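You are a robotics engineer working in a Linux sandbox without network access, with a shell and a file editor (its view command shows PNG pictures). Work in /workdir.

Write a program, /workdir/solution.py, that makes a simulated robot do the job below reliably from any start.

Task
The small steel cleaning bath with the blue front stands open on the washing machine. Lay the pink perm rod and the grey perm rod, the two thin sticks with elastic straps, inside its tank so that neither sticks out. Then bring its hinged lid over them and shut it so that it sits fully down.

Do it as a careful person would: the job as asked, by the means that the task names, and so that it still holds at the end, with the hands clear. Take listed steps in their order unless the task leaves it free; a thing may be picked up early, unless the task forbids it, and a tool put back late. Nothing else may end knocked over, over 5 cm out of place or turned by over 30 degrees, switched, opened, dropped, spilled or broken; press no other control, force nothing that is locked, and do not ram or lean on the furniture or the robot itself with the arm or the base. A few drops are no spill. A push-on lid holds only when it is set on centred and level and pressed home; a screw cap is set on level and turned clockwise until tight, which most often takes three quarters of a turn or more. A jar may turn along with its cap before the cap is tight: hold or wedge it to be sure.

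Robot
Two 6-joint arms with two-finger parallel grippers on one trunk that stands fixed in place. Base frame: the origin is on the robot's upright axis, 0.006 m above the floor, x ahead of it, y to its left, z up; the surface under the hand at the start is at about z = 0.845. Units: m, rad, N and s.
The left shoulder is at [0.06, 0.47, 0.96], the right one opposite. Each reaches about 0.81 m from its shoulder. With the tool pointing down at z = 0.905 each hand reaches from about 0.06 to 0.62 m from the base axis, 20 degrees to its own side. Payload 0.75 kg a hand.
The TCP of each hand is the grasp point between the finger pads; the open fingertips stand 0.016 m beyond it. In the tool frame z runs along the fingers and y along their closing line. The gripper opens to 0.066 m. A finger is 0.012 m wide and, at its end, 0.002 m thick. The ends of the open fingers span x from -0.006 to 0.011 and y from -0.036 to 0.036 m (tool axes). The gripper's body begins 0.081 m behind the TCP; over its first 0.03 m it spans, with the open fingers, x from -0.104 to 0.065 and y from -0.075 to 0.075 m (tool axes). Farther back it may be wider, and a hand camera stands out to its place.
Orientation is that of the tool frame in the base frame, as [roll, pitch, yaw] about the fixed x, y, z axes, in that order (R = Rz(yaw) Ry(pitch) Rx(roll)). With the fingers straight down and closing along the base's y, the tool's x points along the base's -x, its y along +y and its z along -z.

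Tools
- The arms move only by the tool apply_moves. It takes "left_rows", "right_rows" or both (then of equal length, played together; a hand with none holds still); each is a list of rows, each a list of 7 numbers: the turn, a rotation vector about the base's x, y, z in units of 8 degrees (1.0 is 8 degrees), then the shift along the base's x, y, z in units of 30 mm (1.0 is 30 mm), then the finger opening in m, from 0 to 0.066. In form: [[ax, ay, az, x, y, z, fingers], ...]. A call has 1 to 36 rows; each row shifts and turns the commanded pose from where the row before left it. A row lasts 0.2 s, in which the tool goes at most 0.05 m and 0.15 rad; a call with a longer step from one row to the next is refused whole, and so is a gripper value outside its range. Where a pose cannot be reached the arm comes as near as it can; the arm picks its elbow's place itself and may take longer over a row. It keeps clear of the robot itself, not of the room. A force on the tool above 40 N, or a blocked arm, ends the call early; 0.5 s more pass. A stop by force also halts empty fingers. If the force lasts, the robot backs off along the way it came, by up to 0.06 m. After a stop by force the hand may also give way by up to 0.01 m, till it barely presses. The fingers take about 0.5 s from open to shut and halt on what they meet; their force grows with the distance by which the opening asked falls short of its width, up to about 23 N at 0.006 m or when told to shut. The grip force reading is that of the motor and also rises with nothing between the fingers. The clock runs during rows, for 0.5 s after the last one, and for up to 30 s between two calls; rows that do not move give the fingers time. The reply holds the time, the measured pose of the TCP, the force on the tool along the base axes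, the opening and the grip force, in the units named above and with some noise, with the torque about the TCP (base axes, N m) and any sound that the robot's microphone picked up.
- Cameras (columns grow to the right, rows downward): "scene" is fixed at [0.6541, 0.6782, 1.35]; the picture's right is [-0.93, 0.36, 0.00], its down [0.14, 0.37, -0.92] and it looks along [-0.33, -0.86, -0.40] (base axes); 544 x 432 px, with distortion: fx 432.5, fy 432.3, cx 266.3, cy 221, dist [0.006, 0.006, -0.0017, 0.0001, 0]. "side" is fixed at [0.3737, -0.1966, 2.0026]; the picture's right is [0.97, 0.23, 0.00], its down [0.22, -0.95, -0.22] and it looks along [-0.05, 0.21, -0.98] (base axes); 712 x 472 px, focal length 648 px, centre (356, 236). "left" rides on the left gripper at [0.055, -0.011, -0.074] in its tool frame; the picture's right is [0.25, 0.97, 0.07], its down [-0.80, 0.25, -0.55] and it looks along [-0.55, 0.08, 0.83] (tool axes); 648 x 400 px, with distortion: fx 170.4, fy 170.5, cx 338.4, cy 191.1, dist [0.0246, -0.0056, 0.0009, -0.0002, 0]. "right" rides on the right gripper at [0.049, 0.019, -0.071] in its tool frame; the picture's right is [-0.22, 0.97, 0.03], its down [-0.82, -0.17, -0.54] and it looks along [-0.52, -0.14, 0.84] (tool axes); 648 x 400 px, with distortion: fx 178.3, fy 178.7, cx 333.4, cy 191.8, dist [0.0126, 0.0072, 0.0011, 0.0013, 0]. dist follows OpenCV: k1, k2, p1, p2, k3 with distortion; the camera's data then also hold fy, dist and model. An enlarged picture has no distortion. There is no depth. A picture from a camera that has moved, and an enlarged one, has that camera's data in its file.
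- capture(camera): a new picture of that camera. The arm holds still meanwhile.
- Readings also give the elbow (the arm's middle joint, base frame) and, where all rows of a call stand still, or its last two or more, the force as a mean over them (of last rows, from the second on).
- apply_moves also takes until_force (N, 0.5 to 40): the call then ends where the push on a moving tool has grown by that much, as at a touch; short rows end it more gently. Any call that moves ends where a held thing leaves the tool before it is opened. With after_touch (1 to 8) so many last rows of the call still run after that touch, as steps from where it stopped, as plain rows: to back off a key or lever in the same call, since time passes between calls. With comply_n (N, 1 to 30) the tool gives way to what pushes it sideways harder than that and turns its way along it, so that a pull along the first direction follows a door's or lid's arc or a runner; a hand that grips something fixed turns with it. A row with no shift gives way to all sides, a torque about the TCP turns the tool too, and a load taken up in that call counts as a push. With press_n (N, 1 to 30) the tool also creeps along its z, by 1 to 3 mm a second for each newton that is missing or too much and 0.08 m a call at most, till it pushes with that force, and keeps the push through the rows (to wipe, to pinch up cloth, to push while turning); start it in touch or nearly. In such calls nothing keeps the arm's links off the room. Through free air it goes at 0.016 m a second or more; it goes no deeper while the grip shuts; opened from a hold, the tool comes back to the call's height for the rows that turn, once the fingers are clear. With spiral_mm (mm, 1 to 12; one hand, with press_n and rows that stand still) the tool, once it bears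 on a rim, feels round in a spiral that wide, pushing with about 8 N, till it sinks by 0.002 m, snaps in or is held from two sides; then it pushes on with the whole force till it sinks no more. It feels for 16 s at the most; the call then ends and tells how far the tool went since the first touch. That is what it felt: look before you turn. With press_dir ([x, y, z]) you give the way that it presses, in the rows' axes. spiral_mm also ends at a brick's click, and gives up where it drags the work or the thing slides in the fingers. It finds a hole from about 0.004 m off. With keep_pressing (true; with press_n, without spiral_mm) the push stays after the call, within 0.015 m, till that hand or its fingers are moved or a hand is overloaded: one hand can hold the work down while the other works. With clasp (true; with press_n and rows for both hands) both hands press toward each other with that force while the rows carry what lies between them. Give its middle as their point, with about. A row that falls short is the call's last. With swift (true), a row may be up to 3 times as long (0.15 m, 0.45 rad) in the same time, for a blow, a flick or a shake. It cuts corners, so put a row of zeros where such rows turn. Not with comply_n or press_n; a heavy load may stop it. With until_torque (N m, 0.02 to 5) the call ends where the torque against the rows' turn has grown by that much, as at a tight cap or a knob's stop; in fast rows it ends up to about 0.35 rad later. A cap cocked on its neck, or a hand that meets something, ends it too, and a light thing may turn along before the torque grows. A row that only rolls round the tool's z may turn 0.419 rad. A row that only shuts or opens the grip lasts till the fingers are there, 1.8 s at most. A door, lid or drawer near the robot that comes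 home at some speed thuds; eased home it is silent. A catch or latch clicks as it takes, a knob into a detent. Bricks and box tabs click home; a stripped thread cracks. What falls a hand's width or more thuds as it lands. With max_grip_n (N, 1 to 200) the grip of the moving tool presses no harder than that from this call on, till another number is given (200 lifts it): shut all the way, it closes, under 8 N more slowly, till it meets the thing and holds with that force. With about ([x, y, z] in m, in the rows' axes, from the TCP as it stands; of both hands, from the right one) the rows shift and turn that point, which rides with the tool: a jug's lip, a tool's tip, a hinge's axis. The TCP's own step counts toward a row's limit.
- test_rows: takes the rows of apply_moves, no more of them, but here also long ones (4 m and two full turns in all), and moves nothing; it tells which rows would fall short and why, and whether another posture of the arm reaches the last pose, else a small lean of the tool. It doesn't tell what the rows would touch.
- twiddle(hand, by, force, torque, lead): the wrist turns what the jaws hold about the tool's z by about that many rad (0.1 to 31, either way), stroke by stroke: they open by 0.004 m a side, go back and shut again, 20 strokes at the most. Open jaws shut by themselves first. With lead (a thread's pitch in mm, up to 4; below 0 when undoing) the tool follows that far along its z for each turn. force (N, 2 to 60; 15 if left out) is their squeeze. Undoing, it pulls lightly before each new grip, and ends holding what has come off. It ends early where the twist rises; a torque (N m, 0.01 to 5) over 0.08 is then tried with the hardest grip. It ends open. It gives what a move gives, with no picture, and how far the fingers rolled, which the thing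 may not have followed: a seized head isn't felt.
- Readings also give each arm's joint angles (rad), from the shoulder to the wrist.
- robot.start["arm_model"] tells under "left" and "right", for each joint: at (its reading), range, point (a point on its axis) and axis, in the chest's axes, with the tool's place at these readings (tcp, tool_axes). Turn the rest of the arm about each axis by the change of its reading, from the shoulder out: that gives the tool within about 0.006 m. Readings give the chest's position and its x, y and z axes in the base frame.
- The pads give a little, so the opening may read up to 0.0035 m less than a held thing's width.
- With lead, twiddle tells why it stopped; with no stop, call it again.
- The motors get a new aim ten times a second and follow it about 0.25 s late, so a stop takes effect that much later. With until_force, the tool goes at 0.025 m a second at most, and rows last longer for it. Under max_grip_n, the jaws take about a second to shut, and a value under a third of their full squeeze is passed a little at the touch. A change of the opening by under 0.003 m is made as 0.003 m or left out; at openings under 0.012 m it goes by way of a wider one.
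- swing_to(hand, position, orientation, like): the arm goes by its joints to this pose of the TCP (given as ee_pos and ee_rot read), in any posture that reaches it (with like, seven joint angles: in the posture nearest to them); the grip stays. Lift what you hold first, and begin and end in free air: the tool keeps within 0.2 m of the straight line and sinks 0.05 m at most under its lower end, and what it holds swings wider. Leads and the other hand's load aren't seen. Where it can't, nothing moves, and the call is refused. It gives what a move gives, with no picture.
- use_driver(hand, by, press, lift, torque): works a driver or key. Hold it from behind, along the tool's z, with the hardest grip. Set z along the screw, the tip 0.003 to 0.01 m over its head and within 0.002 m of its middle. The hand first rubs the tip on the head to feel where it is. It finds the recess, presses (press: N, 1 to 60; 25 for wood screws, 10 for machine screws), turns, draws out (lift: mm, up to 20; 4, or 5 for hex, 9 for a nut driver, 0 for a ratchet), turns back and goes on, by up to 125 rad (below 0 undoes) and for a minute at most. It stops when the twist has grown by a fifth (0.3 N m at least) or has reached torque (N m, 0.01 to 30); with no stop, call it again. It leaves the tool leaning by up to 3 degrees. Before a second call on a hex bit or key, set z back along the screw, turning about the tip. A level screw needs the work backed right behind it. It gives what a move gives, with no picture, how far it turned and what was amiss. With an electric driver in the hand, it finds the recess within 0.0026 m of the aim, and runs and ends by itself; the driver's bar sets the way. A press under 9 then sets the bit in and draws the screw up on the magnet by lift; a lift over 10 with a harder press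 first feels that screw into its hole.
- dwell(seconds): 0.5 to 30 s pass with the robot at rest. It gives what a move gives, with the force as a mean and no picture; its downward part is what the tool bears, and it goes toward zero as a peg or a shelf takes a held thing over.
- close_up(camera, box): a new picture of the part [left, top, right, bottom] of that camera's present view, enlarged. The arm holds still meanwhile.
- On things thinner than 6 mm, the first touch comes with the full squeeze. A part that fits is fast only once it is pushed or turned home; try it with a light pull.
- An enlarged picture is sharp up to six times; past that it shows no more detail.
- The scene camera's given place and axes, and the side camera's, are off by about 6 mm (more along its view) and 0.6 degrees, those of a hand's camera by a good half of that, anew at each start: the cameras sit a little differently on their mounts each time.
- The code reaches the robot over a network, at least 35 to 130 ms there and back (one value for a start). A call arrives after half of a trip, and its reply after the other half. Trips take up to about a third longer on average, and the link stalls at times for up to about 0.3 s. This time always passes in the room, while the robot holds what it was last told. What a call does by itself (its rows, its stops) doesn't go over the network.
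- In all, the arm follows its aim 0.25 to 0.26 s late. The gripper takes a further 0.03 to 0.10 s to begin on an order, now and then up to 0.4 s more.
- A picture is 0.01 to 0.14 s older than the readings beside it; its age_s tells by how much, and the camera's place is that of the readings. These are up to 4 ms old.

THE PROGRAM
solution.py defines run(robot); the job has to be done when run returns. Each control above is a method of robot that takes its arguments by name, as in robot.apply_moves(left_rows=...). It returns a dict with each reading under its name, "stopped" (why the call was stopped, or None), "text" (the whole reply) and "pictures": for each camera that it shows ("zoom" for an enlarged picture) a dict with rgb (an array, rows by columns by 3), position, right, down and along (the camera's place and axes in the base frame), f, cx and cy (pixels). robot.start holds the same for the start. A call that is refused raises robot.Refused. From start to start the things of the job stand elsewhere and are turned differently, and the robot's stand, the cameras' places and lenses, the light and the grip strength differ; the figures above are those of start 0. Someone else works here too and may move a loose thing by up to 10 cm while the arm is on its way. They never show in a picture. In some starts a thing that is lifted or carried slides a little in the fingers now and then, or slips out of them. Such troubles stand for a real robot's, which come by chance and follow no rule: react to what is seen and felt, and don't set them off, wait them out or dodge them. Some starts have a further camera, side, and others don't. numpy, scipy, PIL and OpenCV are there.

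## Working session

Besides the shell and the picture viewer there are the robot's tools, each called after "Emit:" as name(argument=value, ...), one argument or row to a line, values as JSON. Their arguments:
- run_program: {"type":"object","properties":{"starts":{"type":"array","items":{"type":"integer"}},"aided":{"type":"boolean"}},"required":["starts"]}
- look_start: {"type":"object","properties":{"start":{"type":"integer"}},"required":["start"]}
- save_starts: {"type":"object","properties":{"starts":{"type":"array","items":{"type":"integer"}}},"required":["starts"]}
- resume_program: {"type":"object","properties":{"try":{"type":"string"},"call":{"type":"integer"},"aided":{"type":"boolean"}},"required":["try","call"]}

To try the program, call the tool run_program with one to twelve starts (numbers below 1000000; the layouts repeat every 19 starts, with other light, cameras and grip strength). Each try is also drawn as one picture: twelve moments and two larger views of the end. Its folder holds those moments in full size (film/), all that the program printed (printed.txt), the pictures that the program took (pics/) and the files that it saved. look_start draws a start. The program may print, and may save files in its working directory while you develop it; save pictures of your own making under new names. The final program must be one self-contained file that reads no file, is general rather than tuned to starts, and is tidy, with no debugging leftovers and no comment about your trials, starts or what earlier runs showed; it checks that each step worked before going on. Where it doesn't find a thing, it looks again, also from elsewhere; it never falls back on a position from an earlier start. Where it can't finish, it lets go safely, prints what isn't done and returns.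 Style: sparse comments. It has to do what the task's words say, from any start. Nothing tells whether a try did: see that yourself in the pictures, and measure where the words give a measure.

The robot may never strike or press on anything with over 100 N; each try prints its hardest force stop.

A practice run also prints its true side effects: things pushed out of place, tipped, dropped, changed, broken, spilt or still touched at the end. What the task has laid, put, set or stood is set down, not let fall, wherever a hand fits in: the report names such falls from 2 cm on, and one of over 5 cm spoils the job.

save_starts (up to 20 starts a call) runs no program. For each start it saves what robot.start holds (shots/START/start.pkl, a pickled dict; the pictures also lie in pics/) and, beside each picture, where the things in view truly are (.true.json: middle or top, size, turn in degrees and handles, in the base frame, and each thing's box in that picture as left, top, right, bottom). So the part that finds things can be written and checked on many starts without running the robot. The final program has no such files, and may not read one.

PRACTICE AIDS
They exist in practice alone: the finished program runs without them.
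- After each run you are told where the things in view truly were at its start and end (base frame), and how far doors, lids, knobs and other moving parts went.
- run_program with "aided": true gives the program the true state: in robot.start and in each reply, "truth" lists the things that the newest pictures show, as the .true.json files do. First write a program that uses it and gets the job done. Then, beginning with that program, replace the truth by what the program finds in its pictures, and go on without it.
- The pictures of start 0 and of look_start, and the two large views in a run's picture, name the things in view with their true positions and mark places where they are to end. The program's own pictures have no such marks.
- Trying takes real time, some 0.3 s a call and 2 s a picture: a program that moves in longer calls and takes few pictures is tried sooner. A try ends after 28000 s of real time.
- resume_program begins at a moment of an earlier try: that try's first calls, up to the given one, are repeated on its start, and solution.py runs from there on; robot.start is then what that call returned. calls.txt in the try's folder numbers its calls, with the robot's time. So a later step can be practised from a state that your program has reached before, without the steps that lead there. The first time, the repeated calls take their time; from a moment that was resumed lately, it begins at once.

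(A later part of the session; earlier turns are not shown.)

```bash
cd /workdir && cat src/5_move.py src/6_job.py
```

```text
# ---------------------------------------------------------------- moving and looking

TURN_UNIT, SHIFT_UNIT, MAX_ROWS = np.radians(8), 0.03, 36
SIGHT = unit(np.array([-0.25, 0, 1]))  # where a hand's camera sees past the fingers, tool frame
PIVOT = -0.07 * Z  # the point of the tool whose error changes least
FIXED_SLACK, HAND_SLACK = np.repeat((0.012, 0.008), 3), np.repeat((0.06, 0.01), 3)  # doubt in turn and place


def picture_pose(picture):
    return np.array(picture["position"], float), np.column_stack([picture[key] for key in ("right", "down", "along")])


class Camera:
    """A camera and what is known of the error in its pose. A hand shares the error of its camera."""

    def __init__(self, rig, name, arm=None):
        self.rig, self.name, self.arm = rig, name, arm
        self.first_picture = rig.robot.start["pictures"][name]
        self.twist, self.shift = np.eye(3), np.zeros(3)
        self.slack = HAND_SLACK if arm else FIXED_SLACK

    def _lever(self):
        return self.arm.pose[1] @ (self.arm.lens - PIVOT) if self.arm else np.zeros(3)

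    def true_pose(self, origin, axes):
        return origin + self.shift + (self.twist - np.eye(3)) @ self._lever(), self.twist @ axes

    def learn(self, view):
        """Take over the correction of a view that was taken from where the camera is now."""
        twist = turn(view.fix[:3]) @ self.twist
        self.shift = self.shift + view.fix[3:] + (self.twist - twist) @ self._lever()
        self.twist = twist
        self.slack = HAND_SLACK * np.repeat((0.35, 0.7), 3) if self.arm else FIXED_SLACK / 10

    def look(self, point=None, radius=None):
        """A new view, enlarged round the point where that is possible."""
        box = self._box(point, radius) if radius else None
        if box:
            picture = self.rig.robot.close_up(camera=self.name, box=box)["pictures"]["zoom"]
        else:
            picture = self.rig.robot.capture(camera=self.name)["pictures"][self.name]
        return View(self, picture, [part for arm in self.rig.arms for part in arm.parts()])

    def _box(self, point, radius):
        first = self.first_picture
        origin, axes = self.true_pose(*(self.arm.lens_pose if self.arm else picture_pose(first)))
        local, size = (point - origin) @ axes, np.array(np.shape(first["rgb"])[1::-1])
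        if local[2] < radius:
            return None
        pixel = first["f"] * local[:2] / local[2] + (first["cx"], first["cy"])
        half = size * max(radius * first["f"] / local[2] / size[1], 1 / 12)
        if half[0] > 0.47 * size[0] or (pixel < 0).any() or (pixel > size).any():
            return None
        pixel = np.clip(pixel, half, size - half)
        return np.rint([*(pixel - half), *(pixel + half)]).astype(int).tolist()


class Arm:
    """One arm. Poses are (TCP, tool axes); pose and aim are as the motors read them, all others are true."""

    def __init__(self, rig, name):
        self.rig, self.name = rig, name
        self.model = Kinematics(rig.readings["arm_model"][name], rig.readings["chest position"])
        self.camera = Camera(rig, name, self)
        self.aim = place, axes = self.pose
        self.opening = min(self.gap, WIDE_OPEN)
        origin, lens_axes = picture_pose(self.camera.first_picture)
        self.lens, self.lens_axes = (origin - place) @ axes, axes.T @ lens_axes

    def _reading(self, key):
        return np.array(self.rig.readings[f"{self.name}_{key}"], float)

    @property
    def pose(self):
        return self._reading("ee_pos"), Rotation.from_euler("xyz", self._reading("ee_rot")).as_matrix()

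    @property
    def gap(self):
        return float(self._reading("finger_gap"))

    @property
    def holds_rod(self):
        return self.opening == 0 and 0.003 < self.gap < 0.017

    @property
    def lens_pose(self):
        place, axes = self.pose
        return place + axes @ self.lens, axes @ self.lens_axes

    @property
    def true_pose(self):
        return self.as_true(*self.pose)

    def as_true(self, place, axes):
        true_axes = self.camera.twist @ axes
        return place + self.camera.shift + (axes - true_axes) @ PIVOT, true_axes

    def joints_for(self, place, axes):
        read_axes = self.camera.twist.T @ axes
        return self.model.solve(place - self.camera.shift + (axes - read_axes) @ PIVOT, read_axes)

    def _hand_parts(self, gap):
        finger = FINGER + Y * gap / 2
        return [finger, finger * [1, -1, 1], *PALM]

    def shape(self, gap):
        return np.vstack([*self._hand_parts(gap), CAMERA_BODY + self.lens])

    def parts(self):
        corners = grid(*[(-0.035, 0.035)] * 3)
        return ([posed(*self.true_pose, part) for part in self._hand_parts(self.gap)]
                + [(link[:, None] + corners).reshape(-1, 3) for link in self.model.links(self.model.solve(*self.pose))])

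    def _play(self, aims, pace):
        rows = []
        for place, axes in aims:
            shift, spin = place - self.aim[0], turn_vector(axes @ self.aim[1].T)
            count = int(max(norm(shift) / pace, norm(spin) / min(0.14, 5 * pace))) + 1
            rows += [[*(spin / count / TURN_UNIT).tolist(), *(shift / count / SHIFT_UNIT).tolist(), self.opening]] * count
            self.aim = place, axes
        for first in range(0, len(rows), MAX_ROWS):
            reply = self.rig.robot.apply_moves(**{f"{self.name}_rows": rows[first:first + MAX_ROWS]})
            self.rig.readings.update(reply)
            if reply["stopped"]:
                self.aim = self.pose
                raise Setback(f"the {self.name} arm was stopped: {reply['stopped']}")

    def set_opening(self, opening, sink=0.0):
        self.opening = float(opening)
        place, axes = self.aim
        self._play([(place - share * sink * Z, axes) for share in (0.7, 1, 1, 1)], 1)

    def follow(self, postures, pace=0.03):
        """Go through postures, the first of which is the present one. The aim's lead fades on the way."""
        lead = self.model.solve(*self.aim) - postures[0]
        aims = self.model.forward(postures + scaled(np.linspace(1, 0.5, len(postures)), lead))[:2]
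        aims = list(zip(*aims))
        self._play(aims[1:] + aims[-1:], pace)

    def steer(self, place, axes, pace=0.015):
        """Move the aim by what the tool lacks of a pose, so that the joints' lag is taken out."""
        now_place, now_axes = self.true_pose
        lead = np.clip(self.aim[0] - self.pose[0], -0.035, 0.035)
        twist = turn(np.clip(turn_vector(self.aim[1] @ self.pose[1].T), -0.1, 0.1))
        self._play([(self.pose[0] + lead + place - now_place, twist @ self.camera.twist.T @ axes)] * 2, pace)

    def settle(self, place, axes, tolerance=0.002):
        for _ in range(4):
            now_place, now_axes = self.true_pose
            if norm(place - now_place) < tolerance and norm(turn_vector(axes @ now_axes.T)) < 12 * tolerance:
                return
            self.steer(place, axes)

    def lower(self, reach, beyond, press=0.0055):
        """Go down a reach in steps, till that far beyond its end or till the tool bears on something
        and falls behind by press. Returns the height that is left."""
        def height():
            return self.true_pose[0][2] - reach.place[2]

        stalled, patience = 0.0, 0.03
        for _ in range(30):
            before = height()
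            step = min(np.clip(0.5 * (before - 0.008), 0.004, 0.018), before + beyond)
            if step < 0.001 or stalled > patience:
                break
            self.steer(reach.place + reach.lift * max(before - step, 0) / reach.lift[2] + Z * min(before - step, 0),
                       reach.axes, 0.008)
            stalled += step - (before - height())
            if before - height() > 0.55 * step:
                stalled, patience = min(stalled, 0), press + 0.007 * (height() > 0.018)
            stalled = max(stalled, -0.004)
        self._play([(self.aim[0] + Z * max(stalled - 0.003, 0), self.aim[1])], 0.01)
        return height()

    def rise(self, lift):
        place, axes = self.true_pose
        for share in (0.15, 0.35, 0.65, 1.0):
            self.steer(place + share * lift, axes)


class Rig:
    """The robot with its newest readings."""

    def __init__(self, robot):
        self.robot = robot
        self.readings = dict(robot.start)
        self.arms = [Arm(self, name) for name in ("left", "right")]
        self.fixed_cameras = [Camera(self, name) for name in ("scene", "side") if name in robot.start["pictures"]]


# ---------------------------------------------------------------- the job

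MAX_ROUNDS, MAX_SETBACKS, SHUT = 14, 7, np.radians(1.5)
FAINT_ROD, SURE_ROD = {"pink": 0.2, "grey": 0.42}, {"pink": 0.4, "grey": 0.56}
SEARCH_SPOTS = [(0.42, 0.22), (0.62, 0.18), (0.33, 0.04), (0.45, 0.38), (0.66, 0.02), (0.66, 0.36)]
NO_LOAD = np.zeros((0, 3))


def note(*words):
    pass


def lookout(arm, point=None):
    """A high posture that faces a point, or straight ahead."""
    ahead = X if point is None else point - arm.model.shoulder
    return np.array([arm.model.sense * np.arctan2(ahead[1], ahead[0]), -0.35, 1.25, 0, 1.9, 0])


def raise_arm(arm, point=None):
    arm.follow(np.linspace(arm.model.solve(*arm.pose), lookout(arm, point), 15), 0.04)


class Job:
    def __init__(self, robot):
        self.rig = Rig(robot)
        self.scene = None
        self.overviews = {}
        self.busy = None  # the arm that is over the top
        self.held = None  # the grip in which it holds a rod
        self.transfers = {}  # by colour, the last one begun
        self.released = set()  # colours let go inside the tank

    @property
    def bath(self):
        return self.scene.bath

    # ---- getting about

    def nearest_arm(self, point):
        return min(self.rig.arms, key=lambda arm: norm(point - arm.model.shoulder))

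    def other_arm(self, arm):
        return next(other for other in self.rig.arms if other is not arm)

    def engage(self, arm):
        """Only one arm at a time is over the top."""
        if self.busy not in (None, arm):
            self.busy.follow(plan_route(self.busy, self.scene, lookout(self.busy), NO_LOAD)[0], 0.04)
            if self.busy.opening < WIDE_OPEN:
                self.busy.set_opening(WIDE_OPEN)
        self.busy = arm

    def travel(self, arm, pose, load=NO_LOAD):
        self.engage(arm)
        postures, room = plan_route(arm, self.scene, arm.joints_for(*pose), load)
        if room.min() < min(room[0], room[-1], 0.02) - 0.012:
            raise Setback(f"the {arm.name} arm finds no clear way")
        arm.follow(postures)

    def back_off(self):
        """After a setback: free the hand, keep a rod that it holds, and see where the bath is."""
        arm = self.busy
        if arm:
            if self.held and not arm.holds_rod:
                self.held = None
                arm.set_opening(np.clip(arm.gap + 0.008, RELEASE_GAP, WIDE_OPEN))
            place, axes = arm.true_pose
            if place[2] < self.bath.z + 0.3:
                arm.rise(0.045 * (Z - axes[:, 2]))
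            if not self.held:
                self.engage(None)
        self.follow_bath()

    def persist(self, step, *arguments):
        """Repeat a step till it reports success."""
        setbacks, troubled = 0, False
        for _ in range(MAX_ROUNDS):
            try:
                if troubled:
                    self.back_off()
                troubled = False
                if setbacks >= MAX_SETBACKS:
                    break
                if step(*arguments):
                    return True
            except (Setback, self.rig.robot.Refused) as setback:
                print("Setback:", setback)
                note("SETBACK", setback)
                setbacks, troubled = setbacks + getattr(setback, "weight", 1), True
        return False

    # ---- the bath

    def find_bath(self):
        views = [camera.look() for camera in self.rig.fixed_cameras]
        found = locate_bath(views)
        for arm in self.rig.arms:
            if not found and self.busy in (None, arm):
                raise_arm(arm, LIKELY_BATH.top)
                views.append(arm.camera.look(LIKELY_BATH.top, 0.3))
                raise_arm(arm)
                found = locate_bath(views)
        if not found:
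            raise NotFound("the bath is not to be seen")
        bath, views = found
        note("bath", bath, [edge_match(bath, view) for view in views])
        self.scene, self.overviews = Scene(bath), {}
        for camera, view in zip(self.rig.fixed_cameras, views):
            camera.learn(view)
        self.map_top(*views)

    def bath_has_moved(self):
        views = [self.rig.fixed_cameras[-1].look(self.bath.top, 0.3)]
        stayed, fitted = fit_bath(self.bath, views, self.bath, SAME_BATH, (3, 3, 2, 2))
        note("watch", *edge_match(stayed, *fitted))
        found = edge_match(stayed, *fitted)[0] < 0.65 and locate_bath(views)
        return (found and evidence(*found) > evidence(stayed, fitted) + 0.15
                and norm(found[0].to_base(BODY_EDGES[0]) - self.bath.to_base(BODY_EDGES[0])).max() > 0.012)

    def watch_bath(self):
        if self.bath_has_moved():
            raise Setback("the bath is not where it was")

    def follow_bath(self):
        """Find the bath anew if it has been moved, and measure its lid."""
        if not self.scene or self.bath_has_moved():
            self.find_bath()
        self.scene.bath = measure_lid(self.bath, [camera.look(self.bath.top, 0.2) for camera in self.rig.fixed_cameras])
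        note("follow", self.bath)

    def sight_bath(self, arm, point=None, radius=0.18):
        """Learn the hand's error from how its camera sees the bath. Returns the view, or None if it doesn't fit."""
        view = arm.camera.look(self.bath.top if point is None else point, radius)
        bath, view = register(self.bath, view, KNOWN_BATH)
        share, length = edge_match(bath, view)
        note("register", arm.name, share, length, np.degrees(view.fix[:3]), view.fix[3:] * 1e3)
        if (share - 0.47) * length < 0.09:
            return None
        arm.camera.learn(view)
        return view

    def check_bath(self, arm, radius=0.18):
        view = self.sight_bath(arm, radius=radius)
        if not view:
            raise Setback(f"the {arm.name} hand does not see the bath where it should be")
        return view

    def map_top(self, *views):
        self.overviews.update({view.camera.name: view for view in views})
        views = list(self.overviews.values())
        self.scene.mugs = find_mugs(views, self.bath)
        self.scene.unfit = cloud(find_unfit(views, self.bath) + ROD_HEIGHT * Z)
        note("mugs", self.scene.mugs)

    def survey(self):
        if not self.scene:
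            for arm in self.rig.arms:
                raise_arm(arm)
            self.find_bath()
        for arm in self.rig.arms:
            self.travel(arm, plan_look(arm, self.scene, self.bath.top, distances=(0.34, 0.5)))
            self.map_top(self.check_bath(arm, 0.28))
        return True

    # ---- finding the rods

    def search_views(self):
        self.engage(None)
        for camera in reversed(self.rig.fixed_cameras):
            view = camera.look()
            self.map_top(view)
            yield view, vec(0.5, 0, self.bath.z + ROD_HEIGHT), 0.45
        for (x, y), side in itertools.product(SEARCH_SPOTS, (1, -1)):
            spot = vec(x, side * y, self.bath.z + ROD_HEIGHT)
            arm = self.nearest_arm(spot)
            self.travel(arm, plan_look(arm, self.scene, spot, distances=(0.42, 0.55)))
            yield arm.camera.look(spot, 0.2), spot, 0.25

    def sight_rod(self, camera, rod, radius=0.14, reach=0.075):
        """Look closely for a rod near where it should be."""
        view = camera.look(rod.middle, radius)
        for seen in search_rod(view, self.bath, rod.colour, rod.middle, reach):
            note("spot", camera.name, seen)
            if seen.match < FAINT_ROD[rod.colour]:
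                break
            if rod.colour == "pink" or lies_on_top(view, self.bath, seen):
                return Sighting(view, seen, 0.018 if camera.arm else 0.006)
        return None

    def sight_rod_again(self, rod, earlier):
        """Look at a rod with the nearer hand, from another side than in the earlier sightings."""
        arm = self.nearest_arm(rod.middle)
        self.travel(arm, plan_look(arm, self.scene, rod.middle, earlier))
        overview = self.sight_bath(arm, (rod.middle + self.bath.top) / 2, 0.3)
        if overview:
            self.map_top(overview)
        sighting = self.sight_rod(arm.camera, rod)
        if not sighting or abs(wrap(sighting.rod.yaw - rod.yaw, np.pi)) > 0.4:
            return None
        return replace(sighting, doubt=0.008) if overview else sighting

    def find_rod(self, colour):
        """Two sightings that agree on where the rod lies."""
        doubtful = []
        for view, centre, reach in self.search_views():
            firsts = []
            for guess in search_rod(view, self.bath, colour, centre, reach):
                if guess.match > FAINT_ROD[colour] and not any(first.rod.match > 0.7 for first in firsts):
                    firsts += filter(None, [self.sight_rod(view.camera, guess, reach=0.03)])
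            for first in sorted(firsts, key=lambda sighting: -sighting.rod.match)[:2]:
                second = self.sight_rod_again(first.rod, [view.origin] if view.camera.arm else [])
                if second and merged([first, second]).match > SURE_ROD[colour]:
                    return [first, second]
                if second and colour not in self.released:
                    doubtful.append([first, second])
        return max(doubtful, key=lambda pair: merged(pair).match, default=None)

    def map_cord(self, sightings):
        """Map the cord round a rod, from up to two more sides where it is near."""
        rod, eyes = merged(sightings), [sighting.view.origin for sighting in sightings]
        while True:
            self.scene.cord = cloud(find_cord([sighting.aligned(rod.middle) for sighting in sightings], self.bath, rod))
            note("cord", self.scene.cord.n, cloud_distance(self.scene.cord, rod.points, 1).min())
            if len(eyes) == 4 or norm((self.scene.cord.data - rod.middle)[:, :2]).min() > 0.07:
                return
            sightings = [*sightings, *filter(None, [self.sight_rod_again(rod, eyes)])]
            eyes.append(self.busy.lens_pose[0])

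    def tank_views(self, spot):
        if self.busy:
            yield self.sight_bath(self.busy)
        eyes = []
        for arm in sorted(self.rig.arms * 2, key=lambda arm: arm is not self.busy):
            self.travel(arm, plan_look(arm, self.scene, spot, eyes, (0.24, 0.45)))
            view = self.check_bath(arm)
            eyes.append(view.origin)
            yield view

    def see_in_tank(self, colour):
        """Whether the rod is seen afloat with both ends within the tank's walls."""
        middle = self.bath.foot + FLOAT_LEVEL * Z
        spot = vec(*self.transfers[colour].middle[:2], middle[2])
        for view in filter(None, self.tank_views((spot + middle) / 2)):
            for centre, reach in ((spot, 0.02), (middle, 0.07)):
                for rod in search_rod(view, self.bath, colour, centre, reach):
                    note("in tank", rod, spot)
                    if rod.match > 0.44 and tank_room(self.bath.to_own(rod.points)).min() > 0:
                        self.scene.laid = cloud(rod.points)
                        return True
        return False

    # ---- moving the rods

    def plan_transfer(self, colour, arm, price, least):
        handed_over = colour in self.transfers and not self.transfers[colour].into_tank and not self.held
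        plan = plan_transfer(arm, self.other_arm(arm), self.scene, price, least, not handed_over)
        note("plan", arm.name, least, plan.cost, plan.grip, plan.into_tank, self.scene.distance(posed(*plan.drop.path(4), arm.shape(RELEASE_GAP))).min())
        return plan

    def choose_transfer(self, rod):
        plans = []
        for arm in self.rig.arms:
            if norm((rod.middle - arm.model.shoulder)[:2]) < 0.78:
                price, least = grip_prices(arm, self.scene, rod)
                if least < TOO_HARD:
                    plans.append(self.plan_transfer(rod.colour, arm, price, least))
        plans = [plan for plan in plans if plan.cost < TOO_HARD]
        if not plans:
            raise Setback(f"neither arm can take the {rod.colour} rod to the tank")
        return min(plans, key=lambda plan: plan.cost)

    def line_up(self, arm, rod, grip):
        """Bring the hand over the rod by its own camera, and return the reach down to it."""
        _, yaw, lean = plan_grasp(arm, self.scene, rod, grip)
        grasp = reach_for(grip, rod.middle, yaw, lean)
        self.travel(arm, grasp.hover)
        for tolerance in (0.04, 0.018, 0.012):
            arm.settle(*grasp.hover, 0.004)
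            sighting = self.sight_rod(arm.camera, rod, 0.085, 0.04)
            miss = norm(sighting.rod.middle - rod.middle) if sighting else np.inf
            if miss > tolerance or abs(wrap(sighting.rod.yaw - yaw, np.pi)) > 0.25:
                raise Setback(f"the {rod.colour} rod is not where it was")
            note("hover off", (sighting.rod.middle - rod.middle) * 1e3, np.degrees(wrap(sighting.rod.yaw - yaw, np.pi)), "lean", np.degrees(lean), "fix", sighting.aligned(rod.middle).fix[3:] * 1e3)
            arm.camera.learn(sighting.aligned(rod.middle))
            yaw += wrap(sighting.rod.yaw - yaw, np.pi)
            grasp = reach_for(grip, rod.middle, yaw, lean)
            if miss < 0.006:
                break
        return grasp

    def pick_up(self, rod, arm, grip):
        grasp = self.line_up(arm, rod, grip)
        self.watch_bath()
        self.scene.failed_reaches.append(grasp)
        arm.set_opening(GRASP_GAP)
        tip_drop = abs(grasp.axes[2, 1]) * GRASP_GAP / 2  # of the lower fingertip, when the hand leans
        left = arm.lower(grasp, 0.018 - tip_drop) - tip_drop
        note("touch", left)
        if left > 0.022:
            raise Setback(f"the fingers do not get down to the {rod.colour} rod")
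        self.held = grip
        arm.set_opening(0, 0.7 * tip_drop)
        note("gap", arm.gap)
        if not arm.holds_rod:
            raise Setback(f"the {rod.colour} rod is not between the fingers")
        self.scene.failed_reaches.pop()
        slide = plan_slide(arm, self.scene, grasp, grip)
        if slide.any():
            note("slide", slide)
            arm.rise(slide + 0.004 * Z)
        arm.rise(1.3 * grasp.lift)

    def lay_down(self, plan):
        arm, drop = plan.arm, plan.drop
        if plan.into_tank:
            postures, room = plan_route(arm, self.scene, arm.joints_for(*drop.hover), plan.grip.points)
            arm.follow(postures[:max([1, *np.flatnonzero(room > 0.03)]) + 1])
            self.sight_bath(arm)
            self.watch_bath()
        self.travel(arm, drop.hover, plan.grip.points)
        arm.settle(*drop.hover, 0.004)
        self.scene.failed_reaches.append(drop)
        if plan.into_tank:
            self.check_bath(arm)
        if not arm.holds_rod:
            raise Setback("the rod has slipped out")
        left = arm.lower(drop, 0 if plan.into_tank else 0.025)
        note("drop left", left, (arm.true_pose[0] - drop.place) * 1e3, "gap", arm.gap)
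        if left > 0.02:
            raise Setback("the rod does not get down to its place")
        self.scene.failed_reaches.pop()
        arm.set_opening(RELEASE_GAP)
        self.held = None
        arm.rise(drop.lift)
        arm.set_opening(WIDE_OPEN)

    def stow(self, colour):
        """Bring a rod one move nearer to lying in the tank, and tell whether it does."""
        if self.held:
            plan = self.plan_transfer(colour, self.busy, self.held.change_cost, 0)
        elif colour in self.transfers and self.transfers[colour].into_tank and self.see_in_tank(colour):
            return True
        elif sightings := self.find_rod(colour):
            self.released.discard(colour)
            self.map_cord(sightings)
            note("rod", merged(sightings))
            plan = self.choose_transfer(merged(sightings))
            self.pick_up(merged(sightings), plan.arm, plan.grip)
        elif colour in self.released:
            print(f"The {colour} rod was let go inside the tank. It can't be made out there, but lies nowhere else.")
            return True
        else:
            raise NotFound(f"the {colour} rod is not to be seen")
        self.transfers[colour] = plan
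        self.lay_down(plan)
        if plan.into_tank:
            self.released.add(colour)
        return False

    def clear_hands(self):
        """Set down what is still held and take the arms away."""
        if self.held:
            self.lay_down(plan_onto_top(self.busy, self.scene, self.held.change_cost))
        self.engage(None)
        return True

    # ---- the lid

    def push_lid(self):
        """Push the lid part of the way, or home, and tell whether it is seen to be fully down."""
        end = 0.8 if self.bath.lid > 1.2 else 0
        cost, arm, poses = cheapest(plan_stroke(arm, self.scene, end) for arm in self.rig.arms)
        note("stroke", arm.name, cost)
        if cost > TOO_HARD:
            raise Setback("neither arm can reach the lid")
        self.travel(arm, plan_look(arm, self.scene, self.bath.top))
        self.check_bath(arm)
        arm.set_opening(0)
        self.travel(arm, poses[0])
        arm.settle(*poses[0], 0.004)
        self.watch_bath()
        for pose in poses[1:-2]:
            arm.steer(*pose)
        if end:
            arm.steer(*poses[-2])
        else:
            note("lid left", arm.lower(Reach(*poses[-2], 0.02 * Z), 0.03, 0.01))
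        arm.rise(poses[-1][0] - poses[-2][0])
        self.scene.bath = replace(self.bath, lid=end)
        self.engage(None)
        self.follow_bath()
        return end == 0 and self.bath.lid < SHUT


def run(robot):
    job = Job(robot)
    outside = ["pink", "grey"]
    if job.persist(job.survey):
        for colour in ("pink", "grey"):
            if job.persist(job.stow, colour):
                outside.remove(colour)
            elif not job.persist(job.clear_hands):
                break
        if not outside and not job.persist(job.stow, "pink"):  # it has to be there still
            outside.append("pink")
    shut = not outside and job.persist(job.push_lid)
    if not job.persist(job.clear_hands):
        print("Not done: the hands are not clear.")
    for colour in outside:
        print(f"Not done: the {colour} rod is not in the tank.")
    print("Both rods lie in the tank and the lid is shut." if shut else "Not done: the lid is not fully shut.")
```

```bash
cd /workdir && cat src/3_rods.py; cat dev.py; cat exp/ed.py exp/rec.py exp/wrap.py exp/trace.py pics.py; ls runs exp
```

```text
# ---------------------------------------------------------------- rods and other things on the work top

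ROD_HALF, ROD_END, ROD_WAIST, ROD_HEIGHT = 0.0382, 0.0065, 0.0041, 0.0075
STATIONS = np.linspace(-0.93, 0.93, 12)
PROFILE = ROD_WAIST + (ROD_END - ROD_WAIST) * np.abs(STATIONS)
BLACK = -1.15  # tone against the bare top


@dataclass(frozen=True)
class Rod:
    colour: str
    middle: np.ndarray
    yaw: float
    half: float = ROD_HALF
    match: float = 0.0

    @property
    def points(self):
        return rod_points(self.middle, heading(self.yaw))


def heading(yaw):
    return vec(np.cos(yaw), np.sin(yaw), 0)


def rod_points(middle, direction):
    """Centres of balls as thick as the rod's ends that fill it."""
    return middle[..., None, :] + scaled(np.linspace(-1, 1, 7) * (ROD_HALF - ROD_END), direction[..., None, :])


def backdrop(view, bath, point, radius):
    """The tone of the bright, bare surface round a point."""
    around = point + grid(*[np.linspace(-radius, radius, 25)] * 2, [0])
    tones = view.pick(view.tone, view.project(around))[bath.leaves_seen(view, around)]
    if len(tones) < 10:
        tones = view.tone[::8, ::8].reshape(-1, 3)
    return np.median(tones[tones[:, 1] >= np.median(tones[:, 1])], axis=0)


def colour_match(view, bath, colour, point, radius):
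    """For each pixel, how much it looks like that rod, from 0 to 1. On the top, grey has to be thin and darker."""
    tones = view.tone - backdrop(view, bath, point, radius)
    red, green, blue = np.moveaxis(tones, -1, 0)
    if colour == "pink":
        margins = [red - green - 0.12, blue - green + 0.1]
    else:
        margins = [0.25 - (red - green), 0.45 - np.ptp(tones, axis=-1)]
        if point[2] < bath.z + TANK_FLOOR:
            disc = cv2.getStructuringElement(cv2.MORPH_ELLIPSE, (int(0.028 * view.scale(point)) | 1,) * 2)
            beside = cv2.morphologyEx(green, cv2.MORPH_CLOSE, disc)
            margins += [beside - green - 0.06, beside + 1.0, green - beside - BLACK - 0.05]
    return np.clip(np.min(margins, 0) / 0.12, 0, 1)


def rod_match(view, bath, hue, middle, yaw, half):
    """How well the picture shows a rod's colour and waisted outline, with no edges going on past its ends."""
    def edge(points, normals):
        pixels = view.project(points)
        normals = unit(view.project(points + 0.001 * normals) - pixels)
        slopes = view.blend(view.slope, pixels + np.multiply.outer((0, -blur, blur), normals))
        steep = (np.abs((slopes * normals).sum(-1)) - 2 * np.abs((slopes * normals[..., ::-1]) @ [1, -1])).clip(1e-6)
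        crest = (steep[0] / steep.max(0)) ** 3 * steep[0] / (steep[0] + view.faint)
        return np.where(bath.leaves_seen(view, points), crest, 0.3).mean(-1)

    blur = max(1.2, 0.0007 * view.scale(middle.mean(0)))
    middle, direction = middle[:, None], heading(yaw)[:, None]
    across = unit(np.cross(direction, middle - view.origin))
    axis = middle + scaled(np.outer(half, STATIONS), direction)
    seen = bath.leaves_seen(view, axis)
    sides, fills, ends = [], [], []
    for sign in (-1, 1):
        flank = scaled(np.outer(half / ROD_HALF, PROFILE), sign * across)
        sides.append(edge(axis + flank, across))
        fills.append(np.where(seen, view.pick(hue, view.project(axis + 0.55 * flank)), 0.7).mean(-1))
        end = middle + scaled(sign * half[:, None], direction)
        ray = unit(end - view.origin)
        outward = sign * np.cross(ray, across)
        cap = scaled(np.abs((ray * direction).sum(-1)) * [0.9, 1, 0.9], outward) + scaled([-0.45, 0, 0.45], across)
        past = scaled([1.5, 1.5, 2.4, 2.4], sign * direction) + scaled([-0.85, 0.85] * 2, across)
        ends.append(edge(end + ROD_END * cap, outward) - 0.7 * edge(end + ROD_END * past, across))
    return (sum(sides) + np.minimum(*sides) + sum(ends)) / 5 * np.minimum(0.4 * (sum(fills) + np.minimum(*fills)), 1)


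def fit_rod(view, bath, hue, rod):
    """Slide the rod and each of its ends in turn to where they match best."""
    doubt = ROD_HALF * (0.05 + 0.022 / norm(rod.middle - view.origin))
    along, across = heading(rod.yaw + np.array([0, np.pi / 2]))
    moves = np.array([[*0.003 * across, 0, 0], [0, 0, 0, 0.08, 0], [*0.015 * along, 0, 0],
                      *[[*0.006 * sign * along, 0, 0.006] for sign in (-1, 1)],
                      *[[*0.002 * sign * across, 0.002 / ROD_HALF, 0] for sign in (-1, 1)]])
    for move in np.vstack([moves, moves, moves / 3]):
        trials = [*rod.middle, rod.yaw, rod.half] + np.outer(np.linspace(-1, 1, 41), move)
        trials[:, 4] = trials[:, 4].clip(ROD_HALF - doubt, ROD_HALF + doubt)
        scores = rod_match(view, bath, hue, trials[:, :3], *trials[:, 3:].T)
        best = trials[scores.argmax()]
        rod = Rod(rod.colour, best[:3], *best[3:], scores.max())
    return rod


def search_rod(view, bath, colour, centre, reach):
    """The likeliest poses, best first, of a rod whose middle is level with the centre and within reach of it."""
    hue = colour_match(view, bath, colour, centre, np.clip(reach, 0.06, 0.2))
    places = centre + grid(*[np.arange(-reach, reach, 0.002)] * 2, [0])
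    places = places[bath.leaves_seen(view, places) & (view.pick(hue, view.project(places)) > 0.3)
                    & ((tank_room(bath.to_own(places)) > 0) == (centre[2] > bath.z + TANK_FLOOR))]
    if not len(places):
        return []
    reward = view.edge_reward(max(1.2, 0.0012 * view.scale(centre)))
    stations = np.r_[-1.6, -1.3, STATIONS, 1.3, 1.6]
    within = np.abs(stations) < 1
    yaws, scores = np.arange(36) * np.pi / 36, []
    for direction in heading(yaws):
        flank = scaled(np.interp(stations, STATIONS, PROFILE), unit(np.cross(direction, places - view.origin))[:, None])
        pixels = view.project(places[:, None] + scaled(ROD_HALF * stations, direction) + [flank, -flank])
        column, row = np.moveaxis(np.clip(np.rint(pixels), 0, view.size - 1).astype(int), -1, 0)
        sides = reward[direction_bins(pixels[:, :, -1:] - pixels[:, :, :1]), row, column] @ np.where(within, 1, -2)
        filled = view.pick(hue, pixels.mean(0))
        scores.append((sides.sum(0) + sides.min(0) + filled @ np.where(within, 0.5, -1)) * filled[:, within].mean(-1))
    rods = [fit_rod(view, bath, hue, Rod(colour, places[k], yaws[np.argmax(scores, 0)[k]], size * ROD_HALF))
            for k in peaks(places, np.max(scores, 0), 0.005 + reach / 30, 4 + int(40 * reach))
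            for size in ((1,) if reach > 0.1 else (0.9, 1, 1.13))]
    return [rods[k] for k in peaks(np.array([rod.middle for rod in rods]), [rod.match for rod in rods], 0.025, 4)]


def lies_on_top(view, bath, rod):
    """Whether the same surface shows on both sides of a rod, unlike beside a strip of trim below the top's edge."""
    across = unit(np.cross(heading(rod.yaw), rod.middle - view.origin))
    beside = rod.points[:, None, None] + scaled(np.outer((-1, 1), np.arange(0.009, 0.02, 0.002)), across)
    tones = (view.pick(view.tone, view.project(beside)) - backdrop(view, bath, rod.middle, 0.06))[..., 1]
    return np.ptp(np.median(tones * bath.leaves_seen(view, beside), 0).max(-1)) < 0.55


@dataclass(frozen=True)
class Sighting:
    view: View
    rod: Rod
    doubt: float  # how far the line of sight may miss the rod

    @property
    def ray(self):
        return unit(self.rod.middle - self.view.origin)

    def aligned(self, middle):
        """The view, shifted so that the rod in it lies at that place and has about its usual size."""
        trust = 0.75 * (self.rod.match > 0.6 and abs(self.ray @ heading(self.rod.yaw)) < 0.6)
        origin = middle + (self.view.origin - self.rod.middle) * (ROD_HALF / self.rod.half) ** trust
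        return self.view.fixed([*self.view.fix[:3], *(origin - self.view.given_origin)])


def merged(sightings):
    """The rod that fits all its sightings best."""
    rods = [sighting.rod for sighting in sightings]
    weights = [(np.eye(3) - np.outer(sighting.ray, sighting.ray))[:2, :2] / sighting.doubt ** 2 for sighting in sightings]
    place = np.linalg.solve(sum(weights), sum(weight @ rod.middle[:2] for weight, rod in zip(weights, rods)))
    steepest = min(sightings, key=lambda sighting: sighting.ray[2] * sighting.rod.match).rod
    return replace(steepest, middle=vec(*place, steepest.middle[2]), match=np.mean([rod.match for rod in rods]))


def find_cord(views, bath, rod):
    """Points near the rod that look like cord or plug in every view that shows them."""
    points = rod.middle + grid(*[np.arange(-0.12, 0.121, 0.004)] * 2, np.arange(-0.002, 0.13, 0.004))
    points = points[(tank_room(bath.to_own(points)) < -0.02) & (cKDTree(rod.points).query(points)[0] > 0.013)]
    support = np.zeros(len(points))
    for view in views:
        scale = view.scale(rod.middle)
        black = ((view.tone - backdrop(view, bath, rod.middle, 0.08)).max(-1) < BLACK + 0.15).astype(np.uint8)
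        broad = cv2.morphologyEx(black, cv2.MORPH_OPEN, np.ones((int(0.06 * scale) | 1,) * 2, np.uint8))
        pixels = view.project(points)
        seen = bath.leaves_seen(view, points, 0.004)
        near_black, near_broad = (view.pick(cv2.distanceTransform(1 - mask, cv2.DIST_L2, 3), pixels) < reach * scale
                                  for mask, reach in ((black, 0.002 + 0.02 * norm(points - rod.middle)), (broad, 0.02)))
        keep = near_black | ~seen
        points, support = points[keep], (support + (seen & ~near_broad))[keep]
    return points[support >= min(len(views), 2)]


def find_mugs(views, bath):
    """Feet of coloured, upright things about as big as a mug."""
    feet = grid(np.arange(*WORK_AREA[0], 0.008), np.arange(*WORK_AREA[1], 0.008), [bath.z])
    feet = feet[tank_room(bath.to_own(feet)) < -0.045]
    sweep, height = grid(np.linspace(-1.1, 1.1, 6), np.linspace(0.012, 0.085, 5)).T
    scores = np.zeros(len(feet))
    for view in views:
        facing = np.arctan2(*(view.origin - feet).T[1::-1])
        wall = feet[:, None] + 0.04 * heading(facing[:, None] + sweep) + scaled(height, Z)
        tones = view.pick(view.tone, view.project(wall)) - backdrop(view, bath, bath.foot, 0.2)
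        seen = bath.leaves_seen(view, wall + 0.3 * unit(wall - view.origin), 0.005)
        scores += (seen * np.where(tones[..., 2] - tones[..., 0] > 0.45, 1, -1)).mean(1)
    return [feet[k] for k in peaks(feet, np.where(scores > 0.4, scores, -np.inf), 0.15, 2)]


def find_unfit(views, bath):
    """Points at the height of the top where it is not seen to be bare."""
    points = grid(np.arange(0.15, 0.75, 0.006), np.arange(-0.32, 0.32, 0.006), [bath.z])
    bare, marked = np.zeros((2, len(points)), bool)
    for view in views:
        pixels = view.project(points)
        seen = bath.leaves_seen(view, points, 0.008)
        odd = np.abs(view.pick(view.tone, pixels) - backdrop(view, bath, bath.foot, 0.17)).max(-1) > 0.5
        bare, marked = bare | seen, marked | seen & odd
    return points[marked | ~bare]


import time,sys,glob
exec(''.join(open(f).read() for f in sorted(glob.glob('/workdir/src/*.py'))))
from summ import *
from mont import mont
def tb(T):
    b=[t for t in T if t['name']=='ultrasonic bath'][0]; l=[t for t in T if t['name']=='ultrasonic bath lid'][0]
    return Bath(*b['centre'][:2],b['centre'][2]-.0612,np.radians(b['yaw']),np.radians(l['now']))
def load(d):
    f=open(glob.glob(f'/workdir/runs/{d}')[0]+'/rec.pkl','rb'); L=[]
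    while True:
        try: L.append(pickle.load(f))
        except EOFError: return L
def rgb(v): return np.clip(np.exp(v.tone)-12,0,255).astype('u1')
def draw(v,b=None,rods=(),pts=None):
    im=rgb(v).copy()
    if b is not None:
        P,S,seen=b.edges_in(v)
        for p in P[seen]: cv2.circle(im,tuple(np.rint(p).astype(int)),1,(0,255,0),-1)
    for r in rods:
        for p in v.project(r.points): cv2.circle(im,tuple(np.rint(p).astype(int)),1,(255,255,0),-1)
    if pts is not None:
        for p in v.project(pts): cv2.circle(im,tuple(np.rint(p).astype(int)),1,(255,0,0),-1)
    return im
def rectv(v,o,a,b,ra,rb,res=.0004,g=.02):
    A=np.arange(*ra,res);B=np.arange(*rb,res)
    im=cv2.remap(rgb(v),v.project(o+A[None,:,None]*a+B[:,None,None]*b).astype('f4'),None,cv2.INTER_CUBIC);o2=im.copy()
    for t in np.arange(-.4,.4,g):
        i=int(round((t-ra[0])/res));j=int(round((t-rb[0])/res));col=(255,0,0) if abs(t)<1e-6 else (0,255,0)
        cv2.line(o2,(i,0),(i,9999),col);cv2.line(o2,(0,j),(9999,j),col)
    return cv2.addWeighted(im,.8,o2,.2,0)
class Fake:
    def __init__(s,st): s.start=st
    def capture(s,camera): return s.start
def shot(s): return Rig(Fake(pickle.load(open(f'/workdir/shots/{s}/start.pkl','rb'))))
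def fat(a,edges=False):
    if isinstance(a,list): return [fat(x,edges) for x in a]
    if isinstance(a,dict) and 'cls' in a: a=dict(a); return globals()[a.pop('cls')](**a)
    if isinstance(a,dict) and 'view' in a:
        v=View.__new__(View); v.__dict__.update(a); v.tone=np.log(a['rgb'].astype('f4')+12); v.free=np.unpackbits(a['free'])[:a['rgb'][...,0].size].reshape(a['rgb'].shape[:2])>0
        if edges: v.edge_distance=v._edge_distance()
        return v
    return a
def dumps(run,name):
    f=open(f'/workdir/runs/{run}/dump.pkl','rb')
    while True:
        try: d=pickle.load(f)
        except (EOFError,pickle.UnpicklingError): return
        if d[0]==name: yield d[1],fat(d[2],True),fat(d[3])
def item(f,edges=False):
    d=pickle.load(open(f,'rb')); return fat(d[2],edges),fat(d[3])
def crop(v,c,r,w=300,im=None):
    p=v.project(c); h=r*v.scale(c); M=np.array([[2*h/w,0,p[0]-h],[0,2*h/w,p[1]-h]])
    return cv2.warpAffine(rgb(v) if im is None else im,M,(w,w),flags=cv2.WARP_INVERSE_MAP|cv2.INTER_CUBIC)
def sub(path,*pairs):
    s=open(path).read()
    for a,b in pairs:
        assert s.count(a)==1,(path,a,s.count(a))
        s=s.replace(a,b)
    open(path,'w').write(s)
def between(path,a,b):
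    s=open(path).read(); i=s.index(a); return s[i:s.index(b,i)] if b else s[i:]
P1,P2,P3,P4,P5,P6=sorted(__import__('glob').glob('/workdir/src/*.py'))

import pickle as _pk
class Rec:
    def __init__(s,r,drop=()):
        s.r=r; s.Refused=r.Refused; s.n=0; s.start=dict(r.start); s.start['pictures']={k:v for k,v in r.start['pictures'].items() if k not in drop}
        s.f=open('rec.pkl','wb'); _pk.dump(('start',{},s.start),s.f); s.truth=r.start.get('truth')
    def __getattr__(s,n):
        def f(**k):
            o=getattr(s.r,n)(**k); s.n+=1; _pk.dump((n,k,o),s.f); s.f.flush(); s.truth=o.get('truth',s.truth)
            return o
        return f

import time as _t, traceback as _tb
_run = run
def _fmt(w):
    if isinstance(w,(float,np.floating)): return f'{w:.4g}'
    if isinstance(w,np.ndarray): return np.array2string(w,precision=3 if np.abs(w).max(initial=0)<1.5 else 1,suppress_small=True,max_line_width=300)
    if isinstance(w,Rod): return f'<{w.colour} {_fmt(w.middle)} {np.degrees(w.yaw):.0f} h{w.half*1e3:.1f} m{w.match:.2f}>'
    if isinstance(w,Bath): return f'<bath {_fmt(w.foot)} {np.degrees(w.yaw):.1f} lid {np.degrees(w.lid):.1f}>'
    if isinstance(w,Grip): return f'<off {w.offset*1e3:.0f} pitch {np.degrees(w.pitch):.0f}>'
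    if isinstance(w,(list,tuple)): return '('+' '.join(map(_fmt,w))+')'
    return str(w)
def run(robot):
    global note, REC
    REC = robot = Rec(robot, drop=DROP); f=open('log.txt','w'); t0=_t.time()
    def note(*w): print(f'{robot.n:3d} {_t.time()-t0:3.0f}s',*map(_fmt,w),file=f,flush=True)
    D=open('dump.pkl','wb')
    def slim(a):
        if isinstance(a,View): return dict(view=1,name=a.camera.name,rgb=np.clip(np.rint(np.exp(a.tone)-12),0,255).astype('u1'),free=np.packbits(a.free),**{k:getattr(a,k) for k in('focal','middle','origin','axes','given_origin','given_axes','fix','slack','size')})
        if isinstance(a,(Bath,Rod)): return dict(cls=type(a).__name__,**a.__dict__)
        if isinstance(a,(list,tuple)): return [slim(x) for x in a]
        return a
    def spy(name):
        g=globals()[name]
        def h(*a):
            r=g(*a); _pk.dump((name,robot.n,slim(a),slim(r)),D); D.flush(); return r
        globals()[name]=h
    for n in ('search_rod','find_cord','measure_lid'): spy(n)
    try: _run(robot)
    except Exception as e:
        note(_tb.format_exc()); print('EXC',repr(e))
    note('end')
import sys; sys.path.insert(0,'/workdir')
from dev import *
# trace.py run a-b a-b ...
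L=load(sys.argv[1])
for r in sys.argv[2:]:
  a,b=map(int,r.split('-')); last={}
  for n in range(1,b+1):
    name,k,o=L[n]
    if name!='apply_moves': continue
    s=[x for x in k if x.endswith('rows')][0][:-5]; R=np.array(k[s+'_rows']); p=np.array(o[s+'_ee_pos'])
    if n>=a: print(n,s[0],len(R),'cmd',np.round(R[:,3:6].sum(0)*30,1),'moved',np.round((p-last.get(s,p))*1e3,1),'F',np.round(o[s+'_contact_force']),'gap %.1f'%(o[s+'_finger_gap']*1e3),o['stopped'] or '',[l for l in o['text'].split('\n') if 'sound' in l or 'heard' in l] or '')
    last[s]=p
  print()
from dev import *
# pics.py cols width run:n,n,... run:n...
cols,w=int(sys.argv[1]),int(sys.argv[2]); I=[];Lb=[]
if os.path.exists('v/a.png'): os.remove('v/a.png')
for a in sys.argv[3:]:
    r,ns=a.split(':'); L=load(r)
    for n in ns.split(','):
        im=list(L[int(n)][2]['pictures'].values())[0]['rgb']
        I.append(cv2.resize(im,(w,im.shape[0]*w//im.shape[1]),interpolation=cv2.INTER_AREA));Lb.append(r.split('start')[1]+':'+n)
mont(I,cols,'v/a.png',Lb)
exp:
base.py
crops.py
e1.py
e2.py
e3.py
e_move.py
e_neg.py
e_rod.py
ed.py
fp.py
lag.py
miss.py
mkset.py
prof.py
rec.py
rod2.py
see.py
src_old
t_place.py
trace.py
wrap.py

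runs:
002_start8
003_start10
004_start10
004_start13
004_start18
007_start1
007_start12
008_start1
008_start5
009_start14
009_start16
009_start18
009_start2
009_start8
009_start9
010_start3
010_start4
```

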